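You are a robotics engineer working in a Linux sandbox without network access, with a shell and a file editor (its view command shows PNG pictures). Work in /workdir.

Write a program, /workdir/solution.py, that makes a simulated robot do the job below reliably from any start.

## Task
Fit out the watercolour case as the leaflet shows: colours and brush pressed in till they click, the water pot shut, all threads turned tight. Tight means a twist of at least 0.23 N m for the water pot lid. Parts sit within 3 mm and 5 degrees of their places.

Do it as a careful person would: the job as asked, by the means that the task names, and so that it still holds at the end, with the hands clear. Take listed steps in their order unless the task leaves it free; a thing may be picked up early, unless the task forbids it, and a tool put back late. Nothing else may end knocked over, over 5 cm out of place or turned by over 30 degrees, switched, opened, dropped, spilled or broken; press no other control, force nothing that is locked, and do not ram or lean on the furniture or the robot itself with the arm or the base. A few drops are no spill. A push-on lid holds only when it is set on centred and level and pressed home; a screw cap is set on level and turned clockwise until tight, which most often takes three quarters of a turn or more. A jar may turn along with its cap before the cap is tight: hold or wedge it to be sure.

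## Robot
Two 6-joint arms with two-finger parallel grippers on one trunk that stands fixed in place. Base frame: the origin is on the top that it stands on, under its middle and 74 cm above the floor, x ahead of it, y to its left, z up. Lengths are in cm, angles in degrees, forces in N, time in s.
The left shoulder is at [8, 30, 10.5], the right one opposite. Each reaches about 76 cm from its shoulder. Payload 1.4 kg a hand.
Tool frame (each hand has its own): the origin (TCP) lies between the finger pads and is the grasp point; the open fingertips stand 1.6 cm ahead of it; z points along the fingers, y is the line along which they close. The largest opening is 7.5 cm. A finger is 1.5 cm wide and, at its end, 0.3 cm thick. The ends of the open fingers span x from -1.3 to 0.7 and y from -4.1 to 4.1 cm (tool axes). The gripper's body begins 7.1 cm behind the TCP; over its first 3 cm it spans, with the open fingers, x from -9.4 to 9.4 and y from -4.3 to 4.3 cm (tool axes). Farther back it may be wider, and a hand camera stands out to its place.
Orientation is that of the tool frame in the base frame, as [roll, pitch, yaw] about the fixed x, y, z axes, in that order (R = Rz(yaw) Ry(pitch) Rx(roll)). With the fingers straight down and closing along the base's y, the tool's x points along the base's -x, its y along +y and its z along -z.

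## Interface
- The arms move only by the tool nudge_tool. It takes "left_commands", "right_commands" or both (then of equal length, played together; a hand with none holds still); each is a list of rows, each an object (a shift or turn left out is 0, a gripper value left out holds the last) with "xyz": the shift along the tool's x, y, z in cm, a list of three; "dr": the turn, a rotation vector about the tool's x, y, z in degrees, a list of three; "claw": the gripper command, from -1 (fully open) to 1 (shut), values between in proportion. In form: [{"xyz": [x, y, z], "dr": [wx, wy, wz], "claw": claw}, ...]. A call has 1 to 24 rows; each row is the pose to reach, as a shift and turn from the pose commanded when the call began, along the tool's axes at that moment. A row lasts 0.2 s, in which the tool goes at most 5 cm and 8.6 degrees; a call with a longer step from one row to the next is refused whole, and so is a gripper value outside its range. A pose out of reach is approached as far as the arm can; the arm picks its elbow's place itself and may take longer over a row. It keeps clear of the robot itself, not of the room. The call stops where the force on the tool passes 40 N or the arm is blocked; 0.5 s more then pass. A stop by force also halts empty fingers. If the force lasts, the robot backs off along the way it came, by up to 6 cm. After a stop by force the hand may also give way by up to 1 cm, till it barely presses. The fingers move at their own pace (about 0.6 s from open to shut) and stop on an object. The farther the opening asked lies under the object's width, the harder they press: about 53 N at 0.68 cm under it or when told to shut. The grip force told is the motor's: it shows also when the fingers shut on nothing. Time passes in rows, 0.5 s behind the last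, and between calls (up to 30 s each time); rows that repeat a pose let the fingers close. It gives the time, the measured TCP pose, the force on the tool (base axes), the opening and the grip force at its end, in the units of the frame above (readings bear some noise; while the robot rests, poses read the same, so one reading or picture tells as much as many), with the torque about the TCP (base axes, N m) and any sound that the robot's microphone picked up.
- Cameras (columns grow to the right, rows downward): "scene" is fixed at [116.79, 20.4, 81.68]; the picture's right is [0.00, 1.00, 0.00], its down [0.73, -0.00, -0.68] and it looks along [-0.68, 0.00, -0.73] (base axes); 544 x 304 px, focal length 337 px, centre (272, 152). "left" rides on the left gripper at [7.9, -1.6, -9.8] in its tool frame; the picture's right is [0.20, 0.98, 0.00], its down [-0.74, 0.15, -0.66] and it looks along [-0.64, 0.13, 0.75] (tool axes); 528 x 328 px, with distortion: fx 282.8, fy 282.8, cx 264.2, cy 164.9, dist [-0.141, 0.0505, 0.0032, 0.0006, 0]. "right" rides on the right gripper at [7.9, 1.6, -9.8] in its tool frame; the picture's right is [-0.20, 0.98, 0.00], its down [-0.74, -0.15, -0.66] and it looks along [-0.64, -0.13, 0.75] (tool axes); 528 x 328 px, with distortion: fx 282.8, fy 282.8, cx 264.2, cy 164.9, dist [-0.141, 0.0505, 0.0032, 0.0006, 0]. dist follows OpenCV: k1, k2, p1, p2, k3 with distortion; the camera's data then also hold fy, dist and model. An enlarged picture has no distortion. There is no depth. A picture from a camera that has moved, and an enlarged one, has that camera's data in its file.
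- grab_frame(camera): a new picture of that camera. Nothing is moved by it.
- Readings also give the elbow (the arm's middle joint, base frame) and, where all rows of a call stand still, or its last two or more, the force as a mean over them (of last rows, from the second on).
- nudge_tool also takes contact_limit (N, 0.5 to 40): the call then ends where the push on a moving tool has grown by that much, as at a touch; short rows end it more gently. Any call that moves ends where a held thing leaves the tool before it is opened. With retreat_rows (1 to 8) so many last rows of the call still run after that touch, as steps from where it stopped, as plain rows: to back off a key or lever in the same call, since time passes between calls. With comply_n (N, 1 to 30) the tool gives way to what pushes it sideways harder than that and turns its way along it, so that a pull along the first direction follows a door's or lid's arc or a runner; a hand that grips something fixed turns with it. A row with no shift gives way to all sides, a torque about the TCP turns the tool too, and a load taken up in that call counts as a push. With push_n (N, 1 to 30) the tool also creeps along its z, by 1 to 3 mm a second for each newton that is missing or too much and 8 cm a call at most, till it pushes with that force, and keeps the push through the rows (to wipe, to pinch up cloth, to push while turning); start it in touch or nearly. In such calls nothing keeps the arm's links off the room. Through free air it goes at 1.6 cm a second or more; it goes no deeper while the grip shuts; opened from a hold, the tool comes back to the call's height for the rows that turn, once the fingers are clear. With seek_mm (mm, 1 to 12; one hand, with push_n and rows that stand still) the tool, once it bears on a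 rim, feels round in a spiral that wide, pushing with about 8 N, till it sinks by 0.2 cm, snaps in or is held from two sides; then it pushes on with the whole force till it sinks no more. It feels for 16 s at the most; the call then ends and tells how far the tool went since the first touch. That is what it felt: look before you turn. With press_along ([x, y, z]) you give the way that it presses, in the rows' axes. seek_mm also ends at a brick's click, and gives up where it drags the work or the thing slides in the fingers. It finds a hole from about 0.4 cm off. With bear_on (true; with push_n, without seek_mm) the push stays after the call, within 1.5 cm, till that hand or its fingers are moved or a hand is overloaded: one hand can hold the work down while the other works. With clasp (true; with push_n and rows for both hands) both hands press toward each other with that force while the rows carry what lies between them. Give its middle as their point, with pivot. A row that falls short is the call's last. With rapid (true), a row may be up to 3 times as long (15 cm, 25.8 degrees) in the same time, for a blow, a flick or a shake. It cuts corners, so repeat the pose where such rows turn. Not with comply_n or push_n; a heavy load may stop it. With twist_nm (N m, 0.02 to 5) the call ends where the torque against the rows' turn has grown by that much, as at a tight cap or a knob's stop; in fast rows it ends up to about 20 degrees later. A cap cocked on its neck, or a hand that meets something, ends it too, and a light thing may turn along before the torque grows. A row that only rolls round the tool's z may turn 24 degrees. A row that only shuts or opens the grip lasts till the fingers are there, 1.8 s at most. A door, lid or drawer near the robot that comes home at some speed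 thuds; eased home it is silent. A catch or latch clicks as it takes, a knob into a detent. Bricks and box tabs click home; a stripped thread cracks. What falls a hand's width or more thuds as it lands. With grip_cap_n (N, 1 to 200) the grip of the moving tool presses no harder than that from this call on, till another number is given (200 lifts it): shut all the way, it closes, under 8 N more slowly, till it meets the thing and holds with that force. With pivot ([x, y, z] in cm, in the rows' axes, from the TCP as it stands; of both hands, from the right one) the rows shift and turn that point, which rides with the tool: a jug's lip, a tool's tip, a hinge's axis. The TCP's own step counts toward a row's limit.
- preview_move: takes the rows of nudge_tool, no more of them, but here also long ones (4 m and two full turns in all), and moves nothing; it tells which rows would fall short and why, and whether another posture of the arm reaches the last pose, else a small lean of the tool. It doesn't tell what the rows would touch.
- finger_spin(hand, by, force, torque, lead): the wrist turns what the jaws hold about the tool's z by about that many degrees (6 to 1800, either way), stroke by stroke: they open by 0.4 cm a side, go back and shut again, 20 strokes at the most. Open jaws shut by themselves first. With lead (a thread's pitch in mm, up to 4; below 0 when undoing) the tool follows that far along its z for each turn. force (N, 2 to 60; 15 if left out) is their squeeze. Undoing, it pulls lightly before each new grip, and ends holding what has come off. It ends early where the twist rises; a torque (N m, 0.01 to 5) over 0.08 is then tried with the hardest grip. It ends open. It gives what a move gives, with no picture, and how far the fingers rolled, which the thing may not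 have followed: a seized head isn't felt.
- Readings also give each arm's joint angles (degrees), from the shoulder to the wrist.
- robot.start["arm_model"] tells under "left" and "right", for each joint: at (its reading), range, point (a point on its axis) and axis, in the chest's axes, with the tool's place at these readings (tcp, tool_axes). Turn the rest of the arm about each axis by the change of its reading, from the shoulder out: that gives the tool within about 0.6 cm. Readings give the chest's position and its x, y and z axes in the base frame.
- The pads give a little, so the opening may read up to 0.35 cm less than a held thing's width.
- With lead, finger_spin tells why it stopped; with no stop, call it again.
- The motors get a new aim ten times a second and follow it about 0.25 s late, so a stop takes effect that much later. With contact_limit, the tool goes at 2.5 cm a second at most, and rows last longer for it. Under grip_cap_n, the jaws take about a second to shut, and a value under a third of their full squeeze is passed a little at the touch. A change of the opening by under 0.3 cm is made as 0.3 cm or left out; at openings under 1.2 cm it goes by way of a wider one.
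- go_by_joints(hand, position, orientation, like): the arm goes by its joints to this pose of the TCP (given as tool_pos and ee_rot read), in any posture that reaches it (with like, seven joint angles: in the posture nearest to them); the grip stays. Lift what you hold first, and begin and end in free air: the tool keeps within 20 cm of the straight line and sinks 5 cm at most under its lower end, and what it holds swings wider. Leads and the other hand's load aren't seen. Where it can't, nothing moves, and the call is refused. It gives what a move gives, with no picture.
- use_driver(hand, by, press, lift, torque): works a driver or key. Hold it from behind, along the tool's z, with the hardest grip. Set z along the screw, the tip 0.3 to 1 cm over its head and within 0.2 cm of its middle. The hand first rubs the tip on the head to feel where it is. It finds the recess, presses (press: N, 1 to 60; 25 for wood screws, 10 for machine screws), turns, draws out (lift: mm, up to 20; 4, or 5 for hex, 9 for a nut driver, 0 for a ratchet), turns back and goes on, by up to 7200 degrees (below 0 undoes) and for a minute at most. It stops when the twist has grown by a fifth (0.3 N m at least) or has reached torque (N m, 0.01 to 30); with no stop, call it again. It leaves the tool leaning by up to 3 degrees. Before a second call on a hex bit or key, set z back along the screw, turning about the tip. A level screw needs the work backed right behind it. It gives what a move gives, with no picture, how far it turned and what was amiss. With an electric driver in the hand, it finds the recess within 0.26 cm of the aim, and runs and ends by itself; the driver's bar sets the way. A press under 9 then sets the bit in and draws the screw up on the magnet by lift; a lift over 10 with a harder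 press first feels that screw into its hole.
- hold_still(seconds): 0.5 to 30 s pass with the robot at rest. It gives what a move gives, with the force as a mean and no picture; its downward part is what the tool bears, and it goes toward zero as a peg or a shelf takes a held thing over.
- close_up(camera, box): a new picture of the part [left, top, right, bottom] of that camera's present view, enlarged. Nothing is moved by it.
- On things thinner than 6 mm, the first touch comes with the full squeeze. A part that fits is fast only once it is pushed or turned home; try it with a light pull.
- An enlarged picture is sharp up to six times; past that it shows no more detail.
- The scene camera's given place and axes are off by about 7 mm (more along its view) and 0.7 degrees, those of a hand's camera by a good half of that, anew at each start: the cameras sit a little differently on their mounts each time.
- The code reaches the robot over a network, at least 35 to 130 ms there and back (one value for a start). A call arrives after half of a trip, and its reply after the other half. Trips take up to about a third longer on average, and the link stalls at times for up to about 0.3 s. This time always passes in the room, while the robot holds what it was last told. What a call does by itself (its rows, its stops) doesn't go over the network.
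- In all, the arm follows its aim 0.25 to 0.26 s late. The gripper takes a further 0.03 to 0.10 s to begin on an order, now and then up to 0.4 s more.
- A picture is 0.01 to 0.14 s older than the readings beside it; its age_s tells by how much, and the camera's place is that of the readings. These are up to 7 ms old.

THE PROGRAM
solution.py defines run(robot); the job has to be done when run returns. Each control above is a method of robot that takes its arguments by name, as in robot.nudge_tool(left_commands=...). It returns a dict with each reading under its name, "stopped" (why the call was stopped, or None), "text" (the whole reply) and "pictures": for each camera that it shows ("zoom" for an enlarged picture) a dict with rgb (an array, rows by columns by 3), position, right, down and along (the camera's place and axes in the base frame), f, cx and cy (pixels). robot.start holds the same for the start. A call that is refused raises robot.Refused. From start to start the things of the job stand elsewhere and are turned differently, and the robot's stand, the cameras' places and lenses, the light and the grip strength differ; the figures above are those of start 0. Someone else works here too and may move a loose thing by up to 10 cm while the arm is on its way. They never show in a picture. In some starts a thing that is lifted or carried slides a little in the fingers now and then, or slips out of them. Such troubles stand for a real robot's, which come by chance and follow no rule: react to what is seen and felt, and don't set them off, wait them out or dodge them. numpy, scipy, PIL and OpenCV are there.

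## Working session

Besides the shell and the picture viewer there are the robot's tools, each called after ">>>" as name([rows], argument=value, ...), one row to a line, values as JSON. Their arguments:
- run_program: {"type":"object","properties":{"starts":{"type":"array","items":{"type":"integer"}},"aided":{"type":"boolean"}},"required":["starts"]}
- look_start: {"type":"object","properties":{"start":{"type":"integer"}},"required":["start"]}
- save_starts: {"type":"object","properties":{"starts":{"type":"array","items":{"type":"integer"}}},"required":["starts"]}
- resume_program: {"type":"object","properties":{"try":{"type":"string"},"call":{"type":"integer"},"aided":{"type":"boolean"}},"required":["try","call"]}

Start 0 reads:
t: 0.0
left_tool_pos: [39.98, 29.17, 11.59]
left_ee_rot: [-178.8, 0.3, -179.5]
left_wrist_force: [0.1, 0.5, 0.6]
left_moment: [0.02, -0.04, 0.0]
left_gripper_width: 7.49
left_finger_force: 0.0
left_joint angles: [0.6, 24.8, 0.0, 76.3, 78.6, 88.8, 1.2]
left_elbow: [19.1, 29.92, 34.49]
right_tool_pos: [40.13, -29.27, 12.26]
right_ee_rot: [178.8, -0.1, -179.8]
right_wrist_force: [0.1, 0.0, -0.3]
right_moment: [0.0, -0.02, 0.0]
right_gripper_width: 7.49
right_finger_force: 0.0
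right_joint angles: [0.6, 25.6, 0.0, 73.7, 80.8, 88.8, 0.4]
right_elbow: [19.41, -29.91, 34.31]
chest position: [-0.0, -0.0, 10.5]
chest axes: [[1.0, 0.0, 0.0], [0.0, 1.0, 0.0], [0.0, 0.0, 1.0]]
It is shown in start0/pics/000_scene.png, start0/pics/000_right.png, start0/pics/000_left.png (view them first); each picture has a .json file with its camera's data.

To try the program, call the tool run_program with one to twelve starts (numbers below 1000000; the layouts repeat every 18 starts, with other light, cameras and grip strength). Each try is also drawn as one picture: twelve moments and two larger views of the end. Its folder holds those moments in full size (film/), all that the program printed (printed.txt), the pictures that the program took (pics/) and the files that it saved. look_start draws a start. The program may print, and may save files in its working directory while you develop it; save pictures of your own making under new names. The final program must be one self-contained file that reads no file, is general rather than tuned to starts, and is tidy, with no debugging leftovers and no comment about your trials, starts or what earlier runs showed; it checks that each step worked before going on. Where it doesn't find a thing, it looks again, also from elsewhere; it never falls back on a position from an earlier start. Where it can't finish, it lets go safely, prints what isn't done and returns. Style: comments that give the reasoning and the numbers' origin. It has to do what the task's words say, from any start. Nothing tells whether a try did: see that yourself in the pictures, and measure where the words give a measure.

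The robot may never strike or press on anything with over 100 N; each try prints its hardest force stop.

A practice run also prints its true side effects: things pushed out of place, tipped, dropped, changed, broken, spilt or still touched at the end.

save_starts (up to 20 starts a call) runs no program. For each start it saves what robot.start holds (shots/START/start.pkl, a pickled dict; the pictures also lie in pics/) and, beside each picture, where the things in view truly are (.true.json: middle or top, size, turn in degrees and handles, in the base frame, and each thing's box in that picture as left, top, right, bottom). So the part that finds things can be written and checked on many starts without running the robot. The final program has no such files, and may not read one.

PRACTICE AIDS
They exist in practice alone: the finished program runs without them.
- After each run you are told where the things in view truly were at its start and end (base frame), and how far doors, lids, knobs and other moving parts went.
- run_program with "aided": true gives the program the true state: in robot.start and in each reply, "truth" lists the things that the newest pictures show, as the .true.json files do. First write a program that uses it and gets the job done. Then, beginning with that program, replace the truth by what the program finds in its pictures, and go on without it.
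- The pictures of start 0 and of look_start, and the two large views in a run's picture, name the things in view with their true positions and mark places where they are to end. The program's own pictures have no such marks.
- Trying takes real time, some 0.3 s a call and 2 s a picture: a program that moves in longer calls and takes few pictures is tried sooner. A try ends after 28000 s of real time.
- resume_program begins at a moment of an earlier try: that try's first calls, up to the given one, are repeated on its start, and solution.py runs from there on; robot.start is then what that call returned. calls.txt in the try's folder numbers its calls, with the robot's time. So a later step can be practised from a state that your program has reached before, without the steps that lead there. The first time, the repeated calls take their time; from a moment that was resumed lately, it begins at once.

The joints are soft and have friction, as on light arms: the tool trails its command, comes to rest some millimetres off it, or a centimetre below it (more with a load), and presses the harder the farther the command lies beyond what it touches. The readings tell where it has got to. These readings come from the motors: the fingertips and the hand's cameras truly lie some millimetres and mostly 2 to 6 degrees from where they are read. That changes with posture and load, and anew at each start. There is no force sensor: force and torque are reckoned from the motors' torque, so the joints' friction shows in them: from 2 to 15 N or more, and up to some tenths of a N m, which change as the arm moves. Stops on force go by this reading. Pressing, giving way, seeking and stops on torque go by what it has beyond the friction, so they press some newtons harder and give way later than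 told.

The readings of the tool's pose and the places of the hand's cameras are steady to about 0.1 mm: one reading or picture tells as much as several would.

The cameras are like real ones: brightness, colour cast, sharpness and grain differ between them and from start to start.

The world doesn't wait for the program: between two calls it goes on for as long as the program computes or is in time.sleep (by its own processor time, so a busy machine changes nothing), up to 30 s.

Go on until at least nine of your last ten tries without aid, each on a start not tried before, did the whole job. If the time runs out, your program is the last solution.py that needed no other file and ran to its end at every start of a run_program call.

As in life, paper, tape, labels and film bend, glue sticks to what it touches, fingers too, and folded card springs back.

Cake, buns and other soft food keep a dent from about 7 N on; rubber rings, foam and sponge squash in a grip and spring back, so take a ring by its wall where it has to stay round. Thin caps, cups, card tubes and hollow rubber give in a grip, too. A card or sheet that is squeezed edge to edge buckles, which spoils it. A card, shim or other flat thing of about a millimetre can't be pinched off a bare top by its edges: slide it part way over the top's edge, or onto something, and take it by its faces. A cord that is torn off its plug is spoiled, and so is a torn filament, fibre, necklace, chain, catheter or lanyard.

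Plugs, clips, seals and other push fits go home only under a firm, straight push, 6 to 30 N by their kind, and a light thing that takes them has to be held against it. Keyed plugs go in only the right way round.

```bash
cd /workdir; ls -laR . | head -50; cat start0/pics/*.json; nproc; free -g; python3 -c "import cv2, scipy, numpy; print(cv2.__version__, scipy.__version__, numpy.__version__)"; pip list 2>/dev/null
```

```text
.:
total 16
drwxr-xr-x  4 agent agent 4096 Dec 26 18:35 .
drwxr-xr-x 22 root  root  4096 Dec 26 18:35 ..
drwxr-xr-x  2 agent agent 4096 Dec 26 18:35 pics
drwxr-xr-x  3 agent agent 4096 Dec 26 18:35 start0

./pics:
total 8
drwxr-xr-x 2 agent agent 4096 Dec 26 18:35 .
drwxr-xr-x 4 agent agent 4096 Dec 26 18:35 ..

./start0:
total 12
drwxr-xr-x 3 agent agent 4096 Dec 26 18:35 .
drwxr-xr-x 4 agent agent 4096 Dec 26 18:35 ..
drwxr-xr-x 2 agent agent 4096 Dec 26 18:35 pics

./start0/pics:
total 720
drwxr-xr-x 2 agent agent   4096 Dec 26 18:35 .
drwxr-xr-x 3 agent agent   4096 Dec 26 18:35 ..
-rw-r--r-- 1 agent agent    271 Jan  1  1970 000_left.json
-rw-r--r-- 1 agent agent 238018 Jan  1  1970 000_left.png
-rw-r--r-- 1 agent agent    271 Jan  1  1970 000_right.json
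-rw-r--r-- 1 agent agent 215005 Jan  1  1970 000_right.png
-rw-r--r-- 1 agent agent    190 Jan  1  1970 000_scene.json
-rw-r--r-- 1 agent agent 257124 Jan  1  1970 000_scene.png
{"position": [32.16, 27.71, 21.42], "right": [-0.2131, 0.9768, -0.021], "down": [0.734, 0.1742, 0.6564], "along": [0.6448, 0.1244, -0.7542], "f": 282.8, "cx": 264.2, "cy": 164.9, "fy": 282.8, "dist": [-0.141, 0.0505, 0.0032, 0.0006, 0], "model": "radial", "age_s": 0.024}{"position": [32.29, -28.03, 21.97], "right": [0.1993, 0.9797, 0.0203], "down": [0.7404, -0.164, 0.6519], "along": [0.6421, -0.1149, -0.758], "f": 282.8, "cx": 264.2, "cy": 164.9, "fy": 282.8, "dist": [-0.141, 0.0505, 0.0032, 0.0006, 0], "model": "radial", "age_s": 0.02}{"position": [116.79, 20.4, 81.68], "right": [0.002, 1.0, 0.0], "down": [0.7334, -0.0015, -0.6798], "along": [-0.6798, 0.0014, -0.7334], "f": 337.3, "cx": 272.0, "cy": 152.0, "age_s": 0.088}2
               total        used        free      shared  buff/cache   available
Mem:               3           0           3           0           0           3
Swap:              0           0           0
4.12.0 1.16.1 2.3.5
```

View /workdir/start0/pics/000_scene.png

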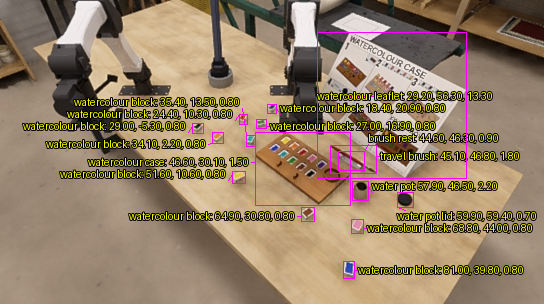

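View /workdir/start0/pics/000_right.png

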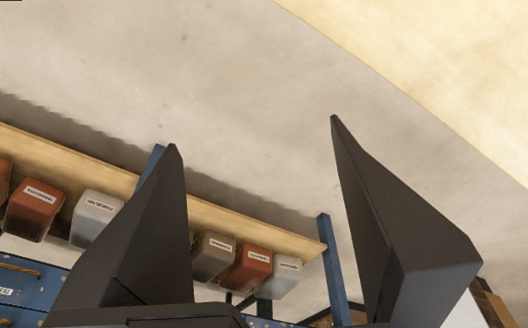

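View /workdir/start0/pics/000_left.png

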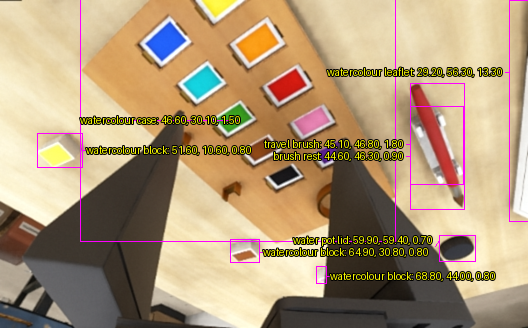

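>>> save_starts(starts=[0,1,2,3,4,5,6,7,8,9,10,11,12,13,14,15,16,17])

```text
shots/0: start.pkl, pics/000_scene.true.json, pics/000_right.true.json, pics/000_left.true.json
shots/1: start.pkl, pics/000_scene.true.json, pics/000_right.true.json, pics/000_left.true.json
shots/2: start.pkl, pics/000_scene.true.json, pics/000_right.true.json, pics/000_left.true.json
shots/3: start.pkl, pics/000_scene.true.json, pics/000_right.true.json, pics/000_left.true.json
shots/4: start.pkl, pics/000_scene.true.json, pics/000_right.true.json, pics/000_left.true.json
shots/5: start.pkl, pics/000_scene.true.json, pics/000_right.true.json, pics/000_left.true.json
shots/6: start.pkl, pics/000_scene.true.json, pics/000_right.true.json, pics/000_left.true.json
shots/7: start.pkl, pics/000_scene.true.json, pics/000_right.true.json, pics/000_left.true.json
shots/8: start.pkl, pics/000_scene.true.json, pics/000_right.true.json, pics/000_left.true.json
shots/9: start.pkl, pics/000_scene.true.json, pics/000_right.true.json, pics/000_left.true.json
shots/10: start.pkl, pics/000_scene.true.json, pics/000_right.true.json, pics/000_left.true.json
shots/11: start.pkl, pics/000_scene.true.json, pics/000_right.true.json, pics/000_left.true.json
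shots/12: start.pkl, pics/000_scene.true.json, pics/000_right.true.json, pics/000_left.true.json
shots/13: start.pkl, pics/000_scene.true.json, pics/000_right.true.json, pics/000_left.true.json
shots/14: start.pkl, pics/000_scene.true.json, pics/000_right.true.json, pics/000_left.true.json
shots/15: start.pkl, pics/000_scene.true.json, pics/000_right.true.json, pics/000_left.true.json
shots/16: start.pkl, pics/000_scene.true.json, pics/000_right.true.json, pics/000_left.true.json
shots/17: start.pkl, pics/000_scene.true.json, pics/000_right.true.json, pics/000_left.true.json
```

```bash
cd /workdir; ls -R shots | head -30; cat shots/0/pics/*scene*.true.json; python3 -c "
import pickle
d=pickle.load(open('shots/0/start.pkl','rb'))
for k,v in d.items():
    if k!='pictures': print(k,v)
"
```

```text
shots:
0
1
10
11
12
13
14
15
16
17
2
3
4
5
6
7
8
9

shots/0:
pics
start.pkl

shots/0/pics:
000_left.json
000_left.png
000_left.true.json
000_right.json
000_right.png
{"time_s": 0.0, "things": [{"name": "watercolour case", "centre": [46.6, 30.1, 1.5], "size": [27.0, 15.0, 3.0], "yaw": 45.0, "tilt": 0, "foot_top_z": [0.0, 3.0], "box": [255, 132, 350, 205]}, {"name": "water pot", "centre": [57.9, 46.5, 2.2], "size": [4.0, 4.0, 4.4], "yaw": 51.0, "tilt": 0, "foot_top_z": [0.0, 4.4], "box": [352, 181, 368, 200]}, {"name": "watercolour block", "centre": [51.6, 10.6, 0.8], "size": [2.2, 3.2, 1.6], "yaw": 32.0, "tilt": 0, "foot_top_z": [0.0, 1.6], "box": [232, 171, 245, 183]}, {"name": "watercolour block", "centre": [34.1, 2.2, 0.8], "size": [2.2, 3.2, 1.6], "yaw": 56.0, "tilt": 0, "foot_top_z": [0.0, 1.6], "box": [212, 132, 223, 143]}, {"name": "watercolour block", "centre": [24.4, 10.3, 0.8], "size": [2.2, 3.2, 1.6], "yaw": 75.0, "tilt": 0, "foot_top_z": [0.0, 1.6], "box": [239, 114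, 247, 124]}, {"name": "watercolour block", "centre": [68.8, 44.0, 0.8], "size": [2.2, 3.2, 1.6], "yaw": 57.0, "tilt": 0, "foot_top_z": [0.0, 1.6], "box": [351, 219, 363, 233]}, {"name": "watercolour block", "centre": [18.4, 20.9, 0.8], "size": [2.2, 3.2, 1.6], "yaw": 61.0, "tilt": 0, "foot_top_z": [0.0, 1.6], "box": [267, 104, 276, 113]}, {"name": "watercolour block", "centre": [81.0, 39.8, 0.8], "size": [2.2, 3.2, 1.6], "yaw": 73.0, "tilt": 0, "foot_top_z": [0.0, 1.6], "box": [343, 261, 354, 278]}, {"name": "watercolour block", "centre": [35.4, 13.5, 0.8], "size": [2.2, 3.2, 1.6], "yaw": 72.0, "tilt": 0, "foot_top_z": [0.0, 1.6], "box": [246, 135, 255, 146]}, {"name": "watercolour block", "centre": [27.0, 16.9, 0.8], "size": [2.2, 3.2, 1.6], "yaw": 21.0, "tilt": 0, "foot_top_z": [0.0, 1.6], "box": [256, 119, 266, 128]}, {"name": "watercolour block", "centre": [64.9, 30.8, 0.8], "size": [2.2, 3.2, 1.6], "yaw": 37.0, "tilt": 0, "foot_top_z": [0.0, 1.6], "box": [301, 207, 314, 221]}, {"name": "watercolour block", "centre": [29.0, -5.3, 0.8], "size": [2.2, 3.2, 1.6], "yaw": 57.0, "tilt": 0, "foot_top_z": [0.0, 1.6], "box": [192, 123, 203, 133]}, {"name": "water pot lid", "centre": [59.9, 59.4, 0.7], "size": [4.2, 4.2, 1.4], "yaw": -116.0, "tilt": 0, "foot_top_z": [0.0, 1.4], "box": [397, 192, 413, 207]}, {"name": "travel brush", "centre": [45.1, 46.8, 1.8], "size": [17.3, 1.2, 1.2], "yaw": 47.0, "tilt": 0, "foot_top_z": [1.2, 2.4], "box": [330, 145, 376, 173]}, {"name": "brush rest", "centre": [44.6, 46.3, 0.9], "size": [8.2, 2.4, 1.7], "yaw": 47.0, "tilt": 0, "foot_top_z": [0.0, 1.7], "box": [338, 151, 364, 170]}, {"name": "watercolour leaflet", "centre": [29.2, 56.3, 13.3], "size": [42.0, 19.3, 26.5], "yaw": 39.0, "tilt": 0, "foot_top_z": [0.0, 26.5], "box": [317, 32, 466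, 178]}]}stopped None
text t: 0.0
left_tool_pos: [39.98, 29.17, 11.59]
left_ee_rot: [-178.8, 0.3, -179.5]
left_wrist_force: [0.1, 0.5, 0.6]
left_moment: [0.02, -0.04, 0.0]
left_gripper_width: 7.49
left_finger_force: 0.0
left_joint angles: [0.6, 24.8, 0.0, 76.3, 78.6, 88.8, 1.2]
left_elbow: [19.1, 29.92, 34.49]
right_tool_pos: [40.13, -29.27, 12.26]
right_ee_rot: [178.8, -0.1, -179.8]
right_wrist_force: [0.1, 0.0, -0.3]
right_moment: [0.0, -0.02, 0.0]
right_gripper_width: 7.49
right_finger_force: 0.0
right_joint angles: [0.6, 25.6, 0.0, 73.7, 80.8, 88.8, 0.4]
right_elbow: [19.41, -29.91, 34.31]
chest position: [-0.0, -0.0, 10.5]
chest axes: [[1.0, 0.0, 0.0], [0.0, 1.0, 0.0], [0.0, 0.0, 1.0]]
t 0.0
left_tool_pos [39.98, 29.17, 11.59]
left_ee_rot [-178.8, 0.3, -179.5]
left_wrist_force [0.1, 0.5, 0.6]
left_moment [0.02, -0.04, 0.0]
left_gripper_width 7.49
left_finger_force 0.0
left_joint angles [0.6, 24.8, 0.0, 76.3, 78.6, 88.8, 1.2]
left_elbow [19.1, 29.92, 34.49]
right_tool_pos [40.13, -29.27, 12.26]
right_ee_rot [178.8, -0.1, -179.8]
right_wrist_force [0.1, 0.0, -0.3]
right_moment [0.0, -0.02, 0.0]
right_gripper_width 7.49
right_finger_force 0.0
right_joint angles [0.6, 25.6, 0.0, 73.7, 80.8, 88.8, 0.4]
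right_elbow [19.41, -29.91, 34.31]
chest position [-0.0, -0.0, 10.5]
chest axes [[1.0, 0.0, 0.0], [0.0, 1.0, 0.0], [0.0, 0.0, 1.0]]
arm_model {'left': {'at': [0.64, 24.75, 0.0, 76.34, 78.6, 88.78, 1.19], 'range': [[-148.0, 173.0], [-88.0, 118.0], [0.0, 0.0], [2.0, 175.0], [-88.0, 88.0], [2.0, 178.0], [-118.0, 118.0]], 'point': [[6.0, 30.0, -4.09], [8.0, 29.98, 0.0], [8.0, 29.98, 0.0], [19.05, 29.85, 23.98], [44.25, 29.57, 25.15], [48.24, 29.53, 17.77], [44.31, 29.49, 14.22]], 'axis': [[0.0, 0.0, -1.0], [0.0112, 0.9999, 0.0], [0.0, 0.0, 0.0], [0.0112, 0.9999, 0.0], [0.0112, 0.9999, 0.0], [0.9999, -0.0112, 0.0055], [-0.0052, 0.0214, 0.9998]], 'slides': [False, False, False, False, False, False, False], 'tcp': [39.98, 29.17, 1.1], 'tool_axes': [[-0.9999, -0.0094, -0.005], [-0.0093, 0.9997, -0.0215], [0.0052, -0.0214, -0.9998]]}, 'right': {'at': [0.59, 25.63, 0.0, 73.65, 80.77, 88.85, 0.44], 'range': [[-148.0, 173.0], [-88.0, 118.0], [0.0, 0.0], [2.0, 175.0], [-88.0, 88.0], [2.0, 178.0], [-118.0, 118.0]], 'point': [[6.0, -30.0, -4.09], [8.0, -29.98, 0.0], [8.0, -29.98, 0.0], [19.42, -29.86, 23.81], [44.56, -29.6, 25.78], [48.51, -29.56, 18.37], [44.55, -29.53, 14.85]], 'axis': [[0.0, 0.0, 1.0], [-0.0103, 0.9999, 0.0], [0.0, 0.0, 0.0], [-0.0103, 0.9999, 0.0], [-0.0103, 0.9999, 0.0], [-0.9999, -0.0103, 0.0009], [-0.0011, 0.0201, -0.9998]], 'slides': [False, False, False, False, False, False, False], 'tcp': [40.14, -29.28, 1.76], 'tool_axes': [[-1.0, -0.0027, 0.0011], [-0.0026, 0.9998, 0.0201], [-0.0011, 0.0201, -0.9998]]}}
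```

```bash
cd /workdir; mkdir -p tmp; python3 -c "
from PIL import Image
import json
W,H=544,304
for n,rng in enumerate([range(0,9),range(9,18)]):
    im=Image.new('RGB',(W*3,H*3))
    for k,s in enumerate(rng):
        im.paste(Image.open(f'shots/{s}/pics/000_scene.png'),((k%3)*W,(k//3)*H))
    im.save(f'tmp/m{n}.png')
for s in range(18):
    d=json.load(open(f'shots/{s}/pics/000_scene.true.json'))
    c=json.load(open(f'shots/{s}/pics/000_scene.json'))
    print(s,c['position'],c['f'])
    print('   blocks',[ (t['centre'][0],t['centre'][1],t['yaw']) for t in d['things'] if t['name']=='watercolour block'])
    print('   ',[ (t['name'],t['centre'],t['size'],t['yaw']) for t in d['things'] if t['name']!='watercolour block'])
"
```

```text
0 [116.79, 20.4, 81.68] 337.3
   blocks [(51.6, 10.6, 32.0), (34.1, 2.2, 56.0), (24.4, 10.3, 75.0), (68.8, 44.0, 57.0), (18.4, 20.9, 61.0), (81.0, 39.8, 73.0), (35.4, 13.5, 72.0), (27.0, 16.9, 21.0), (64.9, 30.8, 37.0), (29.0, -5.3, 57.0)]
    [('watercolour case', [46.6, 30.1, 1.5], [27.0, 15.0, 3.0], 45.0), ('water pot', [57.9, 46.5, 2.2], [4.0, 4.0, 4.4], 51.0), ('water pot lid', [59.9, 59.4, 0.7], [4.2, 4.2, 1.4], -116.0), ('travel brush', [45.1, 46.8, 1.8], [17.3, 1.2, 1.2], 47.0), ('brush rest', [44.6, 46.3, 0.9], [8.2, 2.4, 1.7], 47.0), ('watercolour leaflet', [29.2, 56.3, 13.3], [42.0, 19.3, 26.5], 39.0)]
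1 [73.54, -98.78, 80.73] 359.2
   blocks [(26.6, -23.1, -65.0), (27.3, -4.5, -16.0), (26.6, -11.5, -40.0), (50.1, -62.4, -26.0), (45.3, -11.9, -53.0), (58.9, -52.1, -37.0), (21.4, -31.7, -26.0), (31.1, -15.1, -52.0), (39.8, -50.9, -73.0), (14.9, -27.8, -68.0)]Traceback (most recent call last):
  File "<string>", line 15, in <module>
    print('   ',[ (t['name'],t['centre'],t['size'],t['yaw']) for t in d['things'] if t['name']!='watercolour block'])
                                         ~^^^^^^^^
KeyError: 'size'
```

View /workdir/tmp/m0.png

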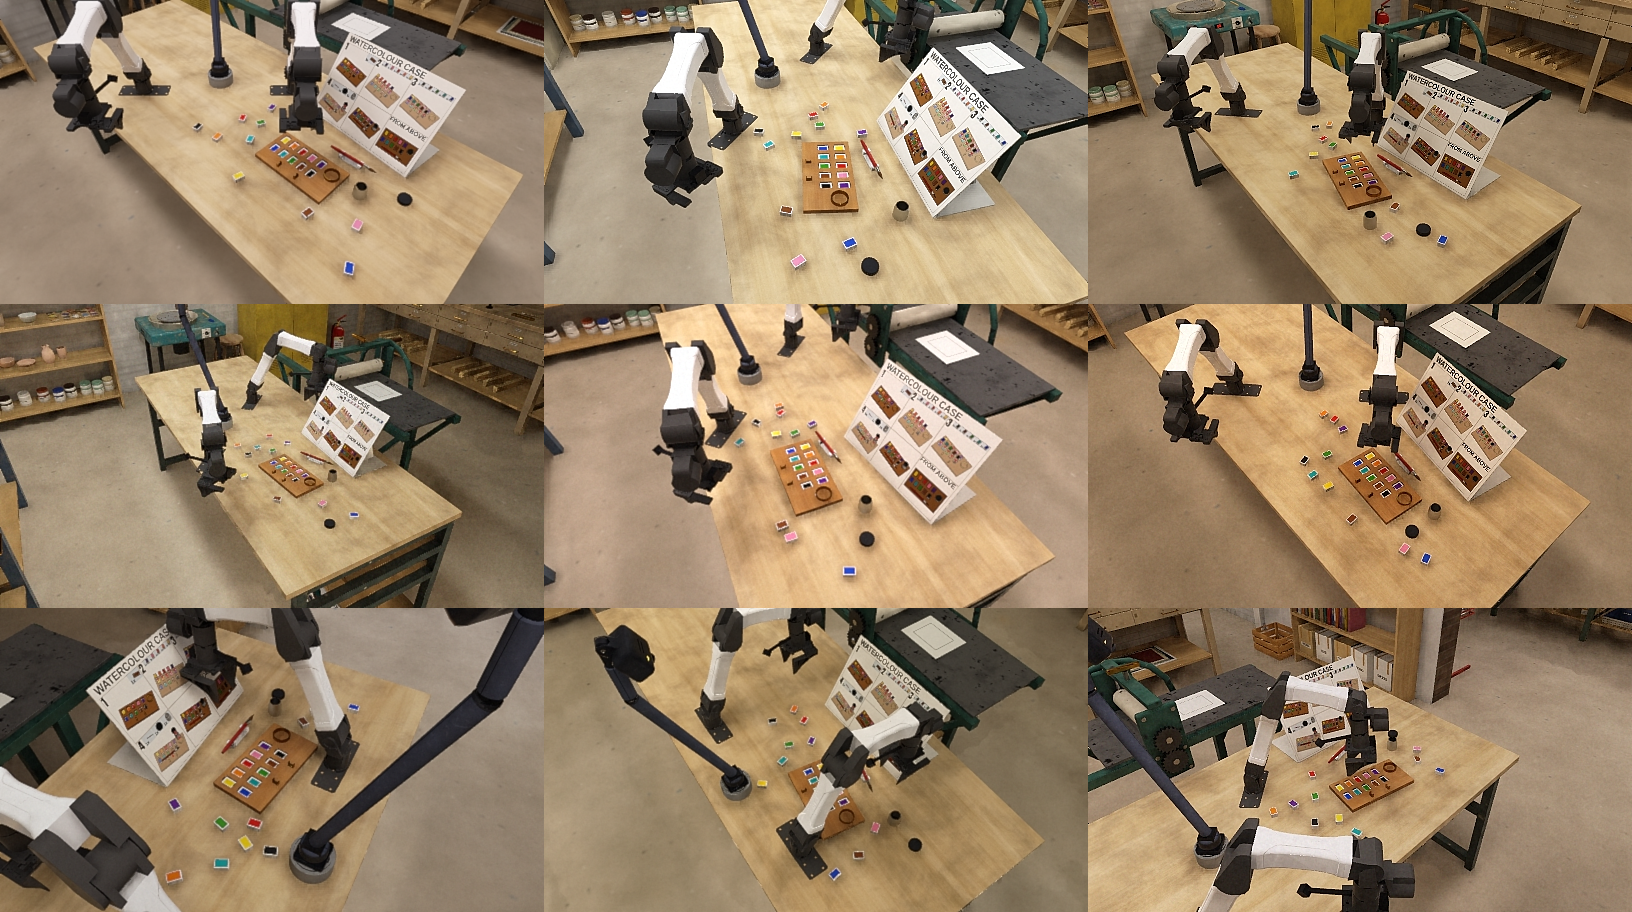

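View /workdir/tmp/m1.png

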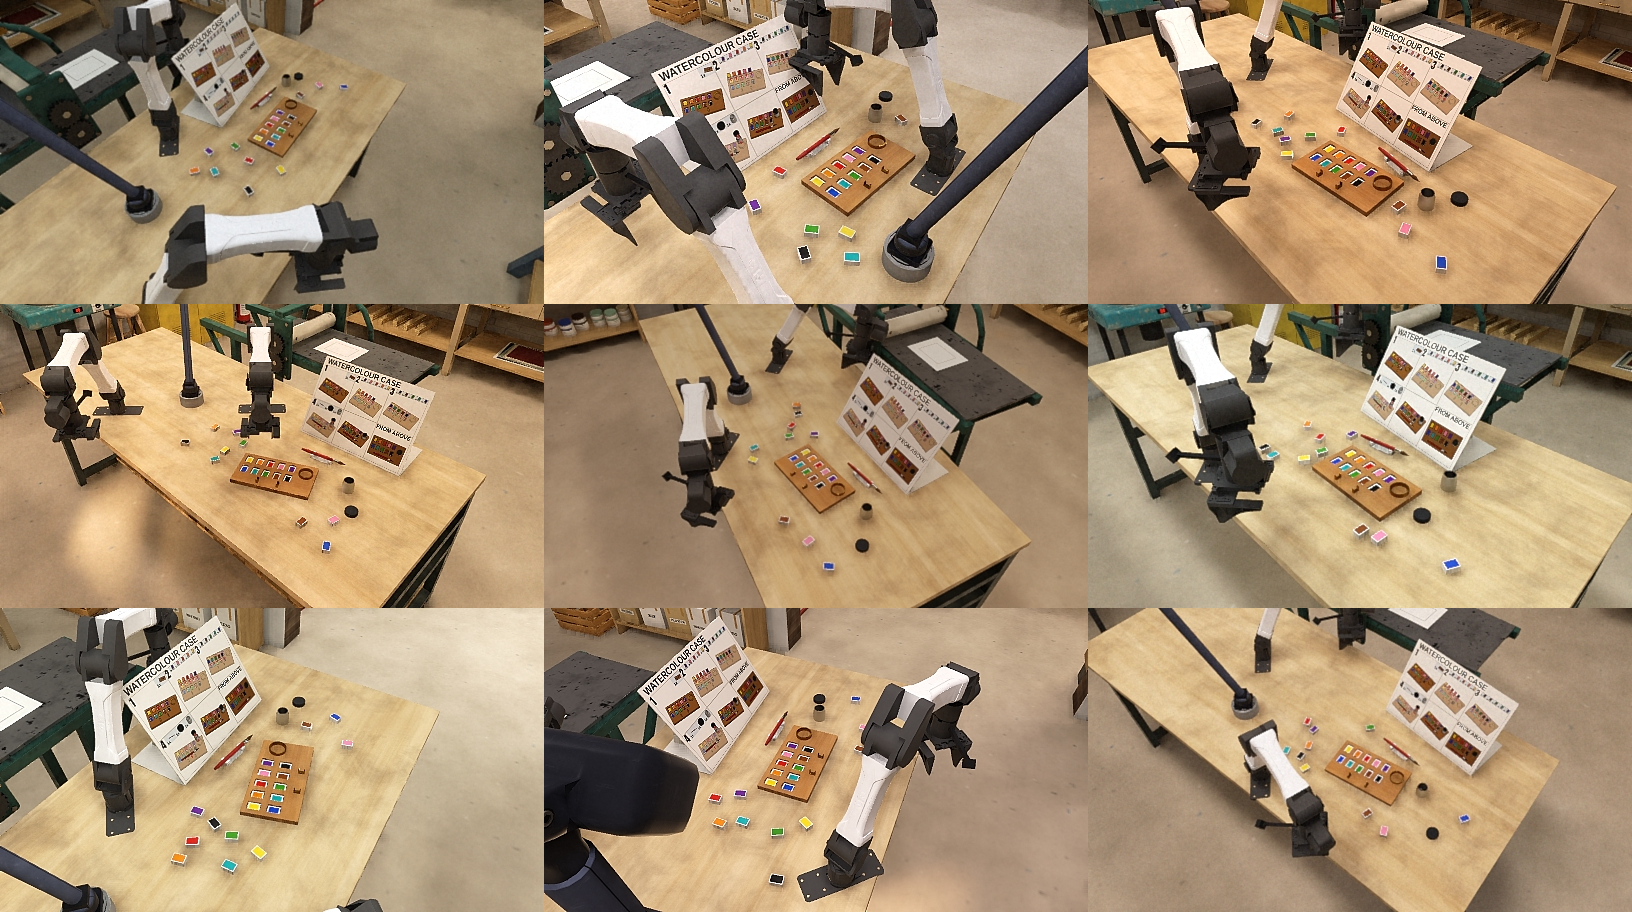

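```bash
cd /workdir; python3 -c "
import json,pickle
for s in range(18):
    d=json.load(open(f'shots/{s}/pics/000_scene.true.json'))
    c=json.load(open(f'shots/{s}/pics/000_scene.json'))
    st=pickle.load(open(f'shots/{s}/start.pkl','rb'))
    print(s,c['position'],c['f'],c.get('dist'),st['left_tool_pos'],st['right_tool_pos'],st['chest position'], st['arm_model']['left']['point'][0])
    print('   blocks',[ (t['centre'][0],t['centre'][1],t['yaw']) for t in d['things'] if t['name']=='watercolour block'])
    print('   ',[ (t['name'][-6:],t['centre'],t['yaw']) if 'size' in t else t for t in d['things'] if t['name']!='watercolour block'])
"
```

```text
0 [116.79, 20.4, 81.68] 337.3 None [39.98, 29.17, 11.59] [40.13, -29.27, 12.26] [-0.0, -0.0, 10.5] [6.0, 30.0, -4.09]
   blocks [(51.6, 10.6, 32.0), (34.1, 2.2, 56.0), (24.4, 10.3, 75.0), (68.8, 44.0, 57.0), (18.4, 20.9, 61.0), (81.0, 39.8, 73.0), (35.4, 13.5, 72.0), (27.0, 16.9, 21.0), (64.9, 30.8, 37.0), (29.0, -5.3, 57.0)]
    [('r case', [46.6, 30.1, 1.5], 45.0), ('er pot', [57.9, 46.5, 2.2], 51.0), ('ot lid', [59.9, 59.4, 0.7], -116.0), (' brush', [45.1, 46.8, 1.8], 47.0), ('h rest', [44.6, 46.3, 0.9], 47.0), ('eaflet', [29.2, 56.3, 13.3], 39.0)]
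1 [73.54, -98.78, 80.73] 359.2 None [38.87, 21.9, 12.06] [18.85, -63.1, 11.56] [0.0, -0.01, 10.48] [6.0, 30.0, -4.09]
   blocks [(26.6, -23.1, -65.0), (27.3, -4.5, -16.0), (26.6, -11.5, -40.0), (50.1, -62.4, -26.0), (45.3, -11.9, -53.0), (58.9, -52.1, -37.0), (21.4, -31.7, -26.0), (31.1, -15.1, -52.0), (39.8, -50.9, -73.0), (14.9, -27.8, -68.0)]
    [('r case', [43.5, -33.6, 1.5], -60.0), ('er pot', [67.0, -37.1, 2.2], -19.0), ('ot lid', [65.6, -55.1, 0.7], 152.0), (' brush', [52.8, -22.3, 1.8], -46.0), {'name': 'etching press drive gear', 'centre': [44.0, 36.9, 7.0], 'moves': 'turns', 'axis': [0.71, 0.71, 0.0], 'pivot': [44.0, 36.9, 7.0], 'now': 0.0, 'shut_open': [0.0, 360.0], 'box': [356, 44, 371, 65]}, {'name': 'etching press roller', 'centre': [59.1, 52.0, 16.3], 'moves': 'turns', 'axis': [0.71, 0.71, 0.0], 'pivot': [60.1, 53.0, 16.3], 'now': 0.0, 'shut_open': [0.0, 360.0], 'box': [366, 10, 460, 43]}]
2 [157.85, 46.15, 87.19] 417.6 None [39.77, 29.25, 11.56] [39.91, -29.24, 12.25] [-0.01, 0.01, 10.51] [6.0, 30.0, -4.09]
   blocks [(35.3, 10.6, 15.0), (12.9, 11.9, 89.0), (24.3, 11.7, 57.0), (73.1, 40.8, 48.0), (72.3, 56.2, 70.0), (47.8, 6.5, 33.0), (28.3, 16.2, 72.0), (59.9, 42.0, 66.0), (16.2, 6.7, 15.0)]
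    [('r case', [46.8, 27.6, 1.5], 29.0), ('er pot', [67.9, 35.3, 2.2], 46.0), ('ot lid', [68.3, 50.9, 0.7], -130.0), (' brush', [39.2, 40.3, 1.8], 49.0), ('h rest', [38.8, 39.8, 0.9], 49.0), ('eaflet', [31.5, 54.6, 13.3], 48.0)]
3 [76.01, -174.14, 109.73] 417.6 None [38.9, 21.8, 12.58] [18.79, -62.81, 11.63] [0.01, 0.01, 10.52] [6.0, 30.0, -4.09]
   blocks [(25.0, -39.3, -52.0), (14.2, -17.4, -64.0), (26.5, -5.3, -68.0), (60.6, -47.8, -29.0), (36.5, -8.6, -70.0), (73.4, -51.2, -77.0), (23.8, -16.4, -47.0), (31.5, -17.1, -44.0), (42.7, -50.0, -93.0), (21.5, -23.2, -63.0)]
    [('r case', [43.7, -32.4, 1.5], -38.0), ('er pot', [61.6, -29.9, 2.2], -56.0), ('ot lid', [65.2, -57.7, 0.7], 155.0), (' brush', [52.7, -18.3, 1.8], -19.0), {'name': 'etching press drive gear', 'centre': [44.0, 36.9, 7.0], 'moves': 'turns', 'axis': [0.71, 0.71, 0.0], 'pivot': [44.0, 36.9, 7.0], 'now': 0.0, 'shut_open': [0.0, 360.0], 'box': [315, 89, 322, 96]}, ('eaflet', [62.2, -4.5, 13.3], -45.0)]
4 [68.31, -101.72, 84.65] 335.4 None [30.17, 24.1, 13.17] [18.79, -62.8, 11.61] [0.01, -0.01, 10.49] [6.0, 30.0, -4.09]
   blocks [(25.2, -27.8, -57.0), (19.5, -13.4, -46.0), (22.0, -17.1, -20.0), (46.0, -62.8, -50.0), (35.2, -18.6, -35.0), (63.8, -66.5, -70.0), (14.9, -35.7, -18.0), (31.0, -25.0, -40.0), (42.2, -60.3, -46.0), (15.8, -24.7, -99.0)]
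    [('r case', [41.1, -40.9, 1.5], -48.0), ('er pot', [62.4, -45.9, 2.2], -58.0), ('ot lid', [65.6, -55.9, 0.7], 170.0), (' brush', [44.6, -27.9, 1.8], -40.0), {'name': 'etching press drive gear', 'centre': [44.0, 29.8, 7.0], 'moves': 'turns', 'axis': [0.71, 0.71, 0.0], 'pivot': [44.0, 29.8, 7.0], 'now': 0.0, 'shut_open': [0.0, 360.0], 'box': [320, 31, 335, 54]}, {'name': 'etching press roller', 'centre': [59.1, 45.0, 16.3], 'moves': 'turns', 'axis': [0.71, 0.71, 0.0], 'pivot': [60.1, 46.0, 16.3], 'now': 0.0, 'shut_open': [0.0, 360.0], 'box': [322, 0, 413, 35]}]
5 [128.47, 28.44, 117.11] 417.6 None [39.56, 29.27, 12.43] [39.91, -29.27, 12.3] [-0.03, 0.01, 10.49] [6.0, 30.0, -4.09]
   blocks [(51.0, 12.9, 36.0), (18.1, 7.3, 45.0), (20.7, 11.7, 61.0), (71.9, 38.3, 57.0), (25.3, 15.3, 31.0), (74.6, 44.7, 67.0), (46.8, 7.1, 46.0), (37.6, 11.0, 32.0), (62.9, 21.7, 51.0), (40.8, 3.4, 66.0)]
    [('r case', [48.5, 29.7, 1.5], 40.0), ('er pot', [58.8, 47.7, 2.2], 28.0), ('ot lid', [65.6, 40.7, 0.7], -142.0), (' brush', [40.4, 38.6, 1.8], 37.0), ('h rest', [39.8, 38.2, 0.9], 37.0), ('eaflet', [30.6, 54.8, 13.3], 35.0)]
6 [-10.48, 42.23, 84.58] 407.0 None [40.09, 29.25, 11.52] [39.83, -29.21, 12.19] [-0.0, -0.01, 10.48] [6.0, 30.0, -4.09]
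   blocks [(15.0, 3.2, -118.0), (24.5, 17.4, -44.0), (15.7, -2.2, -82.0), (35.4, 2.3, -117.0), (9.3, -51.7, -84.0), (17.1, 10.1, -63.0), (22.7, 1.4, -105.0), (20.1, -38.9, -125.0), (9.1, 2.3, -69.0)]
    [('r case', [21.7, -20.0, 1.5], -98.0), ('er pot', [29.8, -39.8, 2.2], -81.0), ('ot lid', [32.4, -47.0, 0.7], 118.0), (' brush', [34.0, -25.8, 1.8], -90.0), ('eaflet', [51.5, -22.2, 13.3], -87.0), ('h rest', [34.0, -25.2, 0.9], -90.0), {'name': 'etching press drive gear', 'centre': [72.2, 30.0, 7.0], 'moves': 'turns', 'axis': [1.0, 0.0, 0.0], 'pivot': [72.2, 30.0, 7.0], 'now': 0.0, 'shut_open': [0.0, 360.0]}]
7 [-17.04, -73.31, 120.9] 417.6 None [40.02, 29.27, 11.49] [40.04, -29.34, 12.26] [-0.01, -0.01, 10.49] [6.0, 30.0, -4.09]
   blocks [(7.5, -4.0, -130.0), (34.0, 17.5, -55.0), (34.2, 10.8, -60.0), (28.7, -38.0, -57.0), (31.1, 1.4, -54.0), (9.6, -42.8, -84.0), (18.0, 0.0, -74.0), (23.6, 4.6, -110.0), (18.9, -42.2, -122.0), (24.2, 17.3, -114.0)]
    [('r case', [22.2, -19.7, 1.5], -98.0), ('er pot', [35.4, -39.1, 2.2], -98.0), ('ot lid', [35.4, -49.2, 0.7], 81.0), (' brush', [38.3, -19.5, 1.8], -107.0), ('h rest', [38.5, -18.9, 0.9], -107.0), ('eaflet', [55.3, -7.6, 13.3], -89.0)]
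8 [43.2, -80.27, 100.2] 417.6 None [39.84, 29.28, 11.54] [40.02, -29.25, 12.19] [-0.01, -0.01, 10.48] [6.0, 30.0, -4.09]
   blocks [(36.8, 14.4, 3.0), (14.9, 17.3, 23.0), (26.0, 36.4, 18.0), (66.2, 52.6, 82.0), (21.1, 20.9, 47.0), (73.3, 39.1, 61.0), (42.5, 8.4, 58.0), (28.1, 24.6, 13.0), (65.6, 45.9, 12.0), (29.1, 12.4, 6.0)]
    [('r case', [47.9, 31.9, 1.5], 35.0), ('er pot', [56.3, 54.5, 2.2], 58.0), ('ot lid', [57.3, 63.8, 0.7], -150.0), (' brush', [36.0, 50.4, 1.8], 60.0), ('h rest', [35.7, 49.8, 0.9], 60.0), ('eaflet', [28.5, 65.7, 13.3], 44.0)]
9 [31.05, -48.7, 84.62] 300.0 None [9.32, 55.75, 11.28] [39.97, -29.32, 12.23] [-0.02, 0.0, 10.5] [6.0, 30.0, -4.09]
   blocks [(43.9, 6.7, 20.0), (15.2, 11.2, 96.0), (33.7, 12.3, 56.0), (68.1, 47.1, 25.0), (20.3, 18.7, 38.0), (78.1, 44.1, 79.0), (21.9, 9.7, 19.0), (29.6, 19.6, 38.0), (58.7, 42.4, 37.0), (32.2, 0.6, 26.0)]
    [('r case', [48.9, 27.3, 1.5], 48.0), ('er pot', [54.6, 51.4, 2.2], 39.0), ('ot lid', [61.0, 55.1, 0.7], -118.0), (' brush', [43.9, 42.8, 1.8], 42.0), ('eaflet', [29.7, 52.8, 13.3], 55.0), {'name': 'etching press bed', 'centre': [-25.5, 59.4, 11.4], 'moves': 'slides', 'axis': [-0.71, -0.71, 0.0], 'now': 0.0, 'shut_open': [0.0, 38.0], 'box': [0, 24, 184, 155]}]
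10 [-14.02, 50.88, 74.32] 417.6 None [40.01, 29.19, 11.52] [39.92, -29.31, 12.19] [-0.01, -0.01, 10.5] [6.0, 30.0, -4.09]
   blocks [(13.3, 1.9, -84.0), (37.1, -4.1, -85.0), (34.5, 8.0, -118.0), (9.0, 6.6, -57.0), (19.8, 5.8, -61.0), (22.7, -41.1, -115.0), (17.5, 11.5, -127.0)]
    [('r case', [21.6, -17.0, 1.5], -98.0), ('er pot', [29.6, -38.1, 2.2], -82.0), ('ot lid', [32.4, -49.4, 0.7], 117.0), (' brush', [35.2, -18.2, 1.8], -95.0), ('h rest', [35.2, -17.6, 0.9], -95.0), ('eaflet', [54.0, -12.3, 13.3], -95.0), {'name': 'etching press drive gear', 'centre': [72.2, 30.0, 7.0], 'moves': 'turns', 'axis': [1.0, 0.0, 0.0], 'pivot': [72.2, 30.0, 7.0], 'now': 0.0, 'shut_open': [0.0, 360.0], 'box': [0, 153, 43, 195]}]
11 [47.63, -113.03, 68.32] 387.6 None [38.87, 21.87, 13.09] [15.76, -53.62, 12.22] [-0.0, -0.0, 10.51] [6.0, 30.0, -4.09]
   blocks [(26.0, -26.5, -85.0), (23.2, -5.6, -24.0), (40.6, -14.2, -12.0), (57.0, -53.2, -23.0), (24.3, -19.5, -69.0), (63.7, -62.2, -7.0), (21.2, -15.0, -62.0), (31.5, -17.3, -86.0), (56.0, -46.0, -46.0), (13.8, -10.7, -24.0)]
    [('r case', [43.0, -34.1, 1.5], -41.0), ('er pot', [62.8, -44.4, 2.2], -38.0), ('ot lid', [71.3, -42.5, 0.7], 140.0), (' brush', [56.8, -30.6, 1.8], -55.0), {'name': 'etching press drive gear', 'centre': [44.0, 36.9, 7.0], 'moves': 'turns', 'axis': [0.71, 0.71, 0.0], 'pivot': [44.0, 36.9, 7.0], 'now': 0.0, 'shut_open': [0.0, 360.0], 'box': [260, 40, 276, 59]}, {'name': 'etching press roller', 'centre': [59.1, 52.0, 16.3], 'moves': 'turns', 'axis': [0.71, 0.71, 0.0], 'pivot': [60.1, 53.0, 16.3], 'now': 0.0, 'shut_open': [0.0, 360.0], 'box': [273, 0, 340, 26]}]
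12 [154.92, 29.94, 95.28] 417.6 None [39.91, 29.26, 11.26] [39.96, -29.36, 12.2] [-0.01, 0.01, 10.51] [6.0, 30.0, -4.09]
   blocks [(35.4, 16.2, 56.0), (20.7, 11.4, 53.0), (70.4, 50.8, 31.0), (24.2, 20.2, 18.0), (80.2, 47.3, 78.0), (40.6, 12.9, 20.0), (31.5, 22.7, 57.0), (70.8, 41.1, 43.0), (30.1, 1.1, -6.0)]
    [('r case', [49.1, 33.9, 1.5], 70.0), ('er pot', [56.2, 57.6, 2.2], 36.0), ('ot lid', [66.5, 56.9, 0.7], -145.0), (' brush', [40.8, 51.4, 1.8], 57.0), ('h rest', [40.4, 50.9, 0.9], 57.0), ('eaflet', [29.4, 66.7, 13.3], 49.0)]
13 [71.75, -121.39, 110.48] 417.6 None [38.83, 21.98, 11.54] [18.85, -63.01, 11.6] [0.02, 0.0, 10.49] [6.0, 30.0, -4.09]
   blocks [(19.9, -31.9, -97.0), (24.6, 1.1, -66.0), (26.9, -10.9, -20.0), (49.2, -57.5, -31.0), (36.6, -12.8, -77.0), (57.4, -63.7, -77.0), (17.9, -26.3, -41.0), (27.9, -16.6, -56.0), (39.5, -52.5, -84.0), (26.9, -3.6, -53.0)]
    [('r case', [42.7, -32.5, 1.5], -36.0), ('er pot', [63.4, -42.1, 2.2], -43.0), ('ot lid', [64.9, -53.7, 0.7], 142.0), (' brush', [59.7, -28.6, 1.8], -35.0), {'name': 'etching press drive gear', 'centre': [44.0, 36.9, 7.0], 'moves': 'turns', 'axis': [0.71, 0.71, 0.0], 'pivot': [44.0, 36.9, 7.0], 'now': 0.0, 'shut_open': [0.0, 360.0], 'box': [319, 48, 328, 61]}, {'name': 'etching press roller', 'centre': [59.1, 52.0, 16.3], 'moves': 'turns', 'axis': [0.71, 0.71, 0.0], 'pivot': [60.1, 53.0, 16.3], 'now': 0.0, 'shut_open': [0.0, 360.0], 'box': [324, 1, 403, 38]}]
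14 [47.67, -120.31, 67.1] 400.5 None [38.91, 21.97, 12.5] [18.58, -62.56, 11.88] [0.02, -0.01, 10.51] [6.0, 30.0, -4.09]
   blocks [(31.2, -30.9, -80.0), (30.2, -12.7, -6.0), (34.7, -20.0, -26.0), (51.4, -60.3, -49.0), (44.4, -18.4, -45.0), (66.0, -68.0, -73.0), (22.1, -29.2, -45.0), (35.9, -27.4, -63.0), (47.3, -58.2, -48.0), (18.8, -25.4, -49.0)]
    [('r case', [48.3, -39.6, 1.5], -48.0), ('er pot', [69.9, -42.1, 2.2], -45.0), ('ot lid', [61.8, -53.0, 0.7], 128.0), (' brush', [54.0, -25.1, 1.8], -38.0), {'name': 'etching press drive gear', 'centre': [51.1, 29.8, 7.0], 'moves': 'turns', 'axis': [0.71, 0.71, 0.0], 'pivot': [51.1, 29.8, 7.0], 'now': 0.0, 'shut_open': [0.0, 360.0], 'box': [273, 39, 293, 64]}, {'name': 'etching press roller', 'centre': [66.2, 45.0, 16.3], 'moves': 'turns', 'axis': [0.71, 0.71, 0.0], 'pivot': [67.2, 46.0, 16.3], 'now': 0.0, 'shut_open': [0.0, 360.0], 'box': [276, 0, 353, 42]}]
15 [27.84, -45.52, 87.18] 417.6 None [19.37, 62.68, 11.61] [39.96, -29.33, 12.33] [0.01, 0.0, 10.5] [6.0, 30.0, -4.09]
   blocks [(37.5, 5.9, 33.0), (19.3, 8.9, 61.0), (22.9, 12.8, 79.0), (71.1, 35.0, 64.0), (25.2, 21.4, 56.0), (71.9, 47.0, 31.0), (30.2, 4.2, 50.0), (32.3, 12.0, 73.0), (62.0, 45.7, 58.0), (28.8, 16.6, 24.0)]
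    [('r case', [48.3, 27.1, 1.5], 63.0), ('er pot', [55.7, 50.7, 2.2], 52.0), ('ot lid', [63.3, 58.0, 0.7], -149.0), (' brush', [38.4, 39.7, 1.8], 40.0), ('eaflet', [30.4, 53.5, 13.3], 47.0), ('h rest', [37.9, 39.3, 0.9], 40.0)]
16 [-30.41, -9.47, 83.29] 382.8 None [39.03, 21.94, 13.36] [18.83, -63.05, 11.58] [0.0, 0.01, 10.48] [6.0, 30.0, -4.09]
   blocks [(21.7, -27.3, -72.0), (30.1, -6.7, -43.0), (38.5, -7.4, -36.0), (48.6, -57.8, -45.0), (37.4, -14.0, -26.0), (63.1, -61.6, -31.0), (28.3, -12.4, -41.0), (21.8, -19.7, -20.0), (40.4, -52.0, -50.0), (9.8, -15.6, -33.0)]
    [('r case', [43.3, -33.7, 1.5], -42.0), ('er pot', [59.9, -46.7, 2.2], -67.0), ('ot lid', [68.7, -50.3, 0.7], 126.0), (' brush', [59.0, -31.7, 1.8], -42.0), {'name': 'etching press drive gear', 'centre': [44.0, 36.9, 7.0], 'moves': 'turns', 'axis': [0.71, 0.71, 0.0], 'pivot': [44.0, 36.9, 7.0], 'now': 0.0, 'shut_open': [0.0, 360.0]}, {'name': 'etching press roller', 'centre': [59.1, 52.0, 16.3], 'moves': 'turns', 'axis': [0.71, 0.71, 0.0], 'pivot': [60.1, 53.0, 16.3], 'now': 0.0, 'shut_open': [0.0, 360.0]}]
17 [31.27, -111.08, 126.25] 417.6 None [38.89, 21.93, 12.54] [18.68, -62.72, 11.68] [-0.0, 0.0, 10.48] [6.0, 30.0, -4.09]
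   blocks [(21.7, -30.0, -60.0), (23.5, -20.4, -22.0), (23.5, -9.2, -25.0), (46.0, -56.9, -20.0), (25.7, -13.2, -47.0), (72.9, -55.5, -76.0), (15.3, -21.8, -24.0), (46.9, -14.6, -89.0), (41.4, -50.1, -60.0), (20.4, -24.7, -37.0)]
    [('r case', [43.7, -33.8, 1.5], -38.0), ('er pot', [60.9, -43.9, 2.2], -24.0), ('ot lid', [61.5, -59.2, 0.7], 132.0), (' brush', [56.7, -27.2, 1.8], -51.0), {'name': 'etching press drive gear', 'centre': [44.0, 36.9, 7.0], 'moves': 'turns', 'axis': [0.71, 0.71, 0.0], 'pivot': [44.0, 36.9, 7.0], 'now': 0.0, 'shut_open': [0.0, 360.0]}, {'name': 'etching press roller', 'centre': [59.1, 52.0, 16.3], 'moves': 'turns', 'axis': [0.71, 0.71, 0.0], 'pivot': [60.1, 53.0, 16.3], 'now': 0.0, 'shut_open': [0.0, 360.0]}]
```

```bash
cd /workdir; cat > solution.py <<'E'
import pickle
def run(robot):
    print([a for a in dir(robot) if not a.startswith('_')])
    r=robot.close_up(camera='scene',box=[317,28,470,180])
    print(r['text']); print({k:v for k,v in r['pictures']['zoom'].items() if k!='rgb'}, r['pictures']['zoom']['rgb'].shape)
    for b in ([330,45,400,95],[370,55,440,115],[395,70,465,135],[320,90,380,140],[340,100,400,155],[370,115,430,175],[250,130,355,205],[320,135,420,215]):
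        r=robot.close_up(camera='scene',box=b)
    print(r.keys())
E
```

```text
(no output)
```

>>> run_program(starts=[0], aided=true)

```text
start 0: the program ran to its end; ended at 1 s after 9 calls; force stops 0; side effects: none; picture: runs/002_start0/film.png
truly, at the start (base frame, cm): watercolour case middle [46.6, 30.1, 1.5], turned 45.0 degrees; water pot middle [57.9, 46.5, 2.2], turned 51.0 degrees; watercolour block middle [51.6, 10.6, 0.8], turned 32.0 degrees; watercolour block middle [34.1, 2.2, 0.8], turned 56.0 degrees; watercolour block middle [24.4, 10.3, 0.8], turned 75.0 degrees; watercolour block middle [68.8, 44.0, 0.8], turned 57.0 degrees; watercolour block middle [18.4, 20.9, 0.8], turned 61.0 degrees; watercolour block middle [81.0, 39.8, 0.8], turned 73.0 degrees; watercolour block middle [35.4, 13.5, 0.8], turned 72.0 degrees; watercolour block middle [27.0, 16.9, 0.8], turned 21.0 degrees; watercolour block middle [64.9, 30.8, 0.8], turned 37.0 degrees; watercolour block middle [29.0, -5.3, 0.8], turned 57.0 degrees; water pot lid middle [59.9, 59.4, 0.7], turned -116.0 degrees; travel brush middle [45.1, 46.8, 1.8], turned 47.0 degrees; brush rest middle [44.6, 46.3, 0.9], turned 47.0 degrees; watercolour leaflet middle [29.2, 56.3, 13.3], turned 39.0 degrees
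truly, at the end (base frame, cm): watercolour case middle [46.6, 30.1, 1.5], turned 45.0 degrees; water pot middle [57.9, 46.5, 2.2], turned 51.0 degrees; watercolour block middle [51.6, 10.6, 0.8], turned 32.0 degrees; watercolour block middle [34.1, 2.2, 0.8], turned 56.0 degrees; watercolour block middle [24.4, 10.3, 0.8], turned 75.0 degrees; watercolour block middle [68.8, 44.0, 0.8], turned 57.0 degrees; watercolour block middle [18.4, 20.9, 0.8], turned 61.0 degrees; watercolour block middle [81.0, 39.8, 0.8], turned 73.0 degrees; watercolour block middle [35.4, 13.5, 0.8], turned 72.0 degrees; watercolour block middle [27.0, 16.9, 0.8], turned 21.0 degrees; watercolour block middle [64.9, 30.8, 0.8], turned 37.0 degrees; watercolour block middle [29.0, -5.3, 0.8], turned 57.0 degrees; water pot lid middle [59.9, 59.4, 0.7], turned -116.0 degrees; travel brush middle [45.1, 46.8, 1.8], turned 47.0 degrees; brush rest middle [44.6, 46.3, 0.9], turned 47.0 degrees; watercolour leaflet middle [29.2, 56.3, 13.3], turned 39.0 degrees
['Refused', 'start']
2.00 times; it has an f, cx and cy of its own
{'position': array([116.79,  20.4 ,  81.68]), 'right': array([0.002, 1.   , 0.   ]), 'down': array([ 0.7334, -0.0015, -0.6798]), 'along': array([-0.6798,  0.0014, -0.7334]), 'f': 674.6, 'cx': 29.0, 'cy': 248.0, 'age_s': 0.061} (304, 544, 3)
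dict_keys(['stopped', 'text', '3.80 times; it has an f, cx and cy of its own', 'truth', 'pictures'])
```

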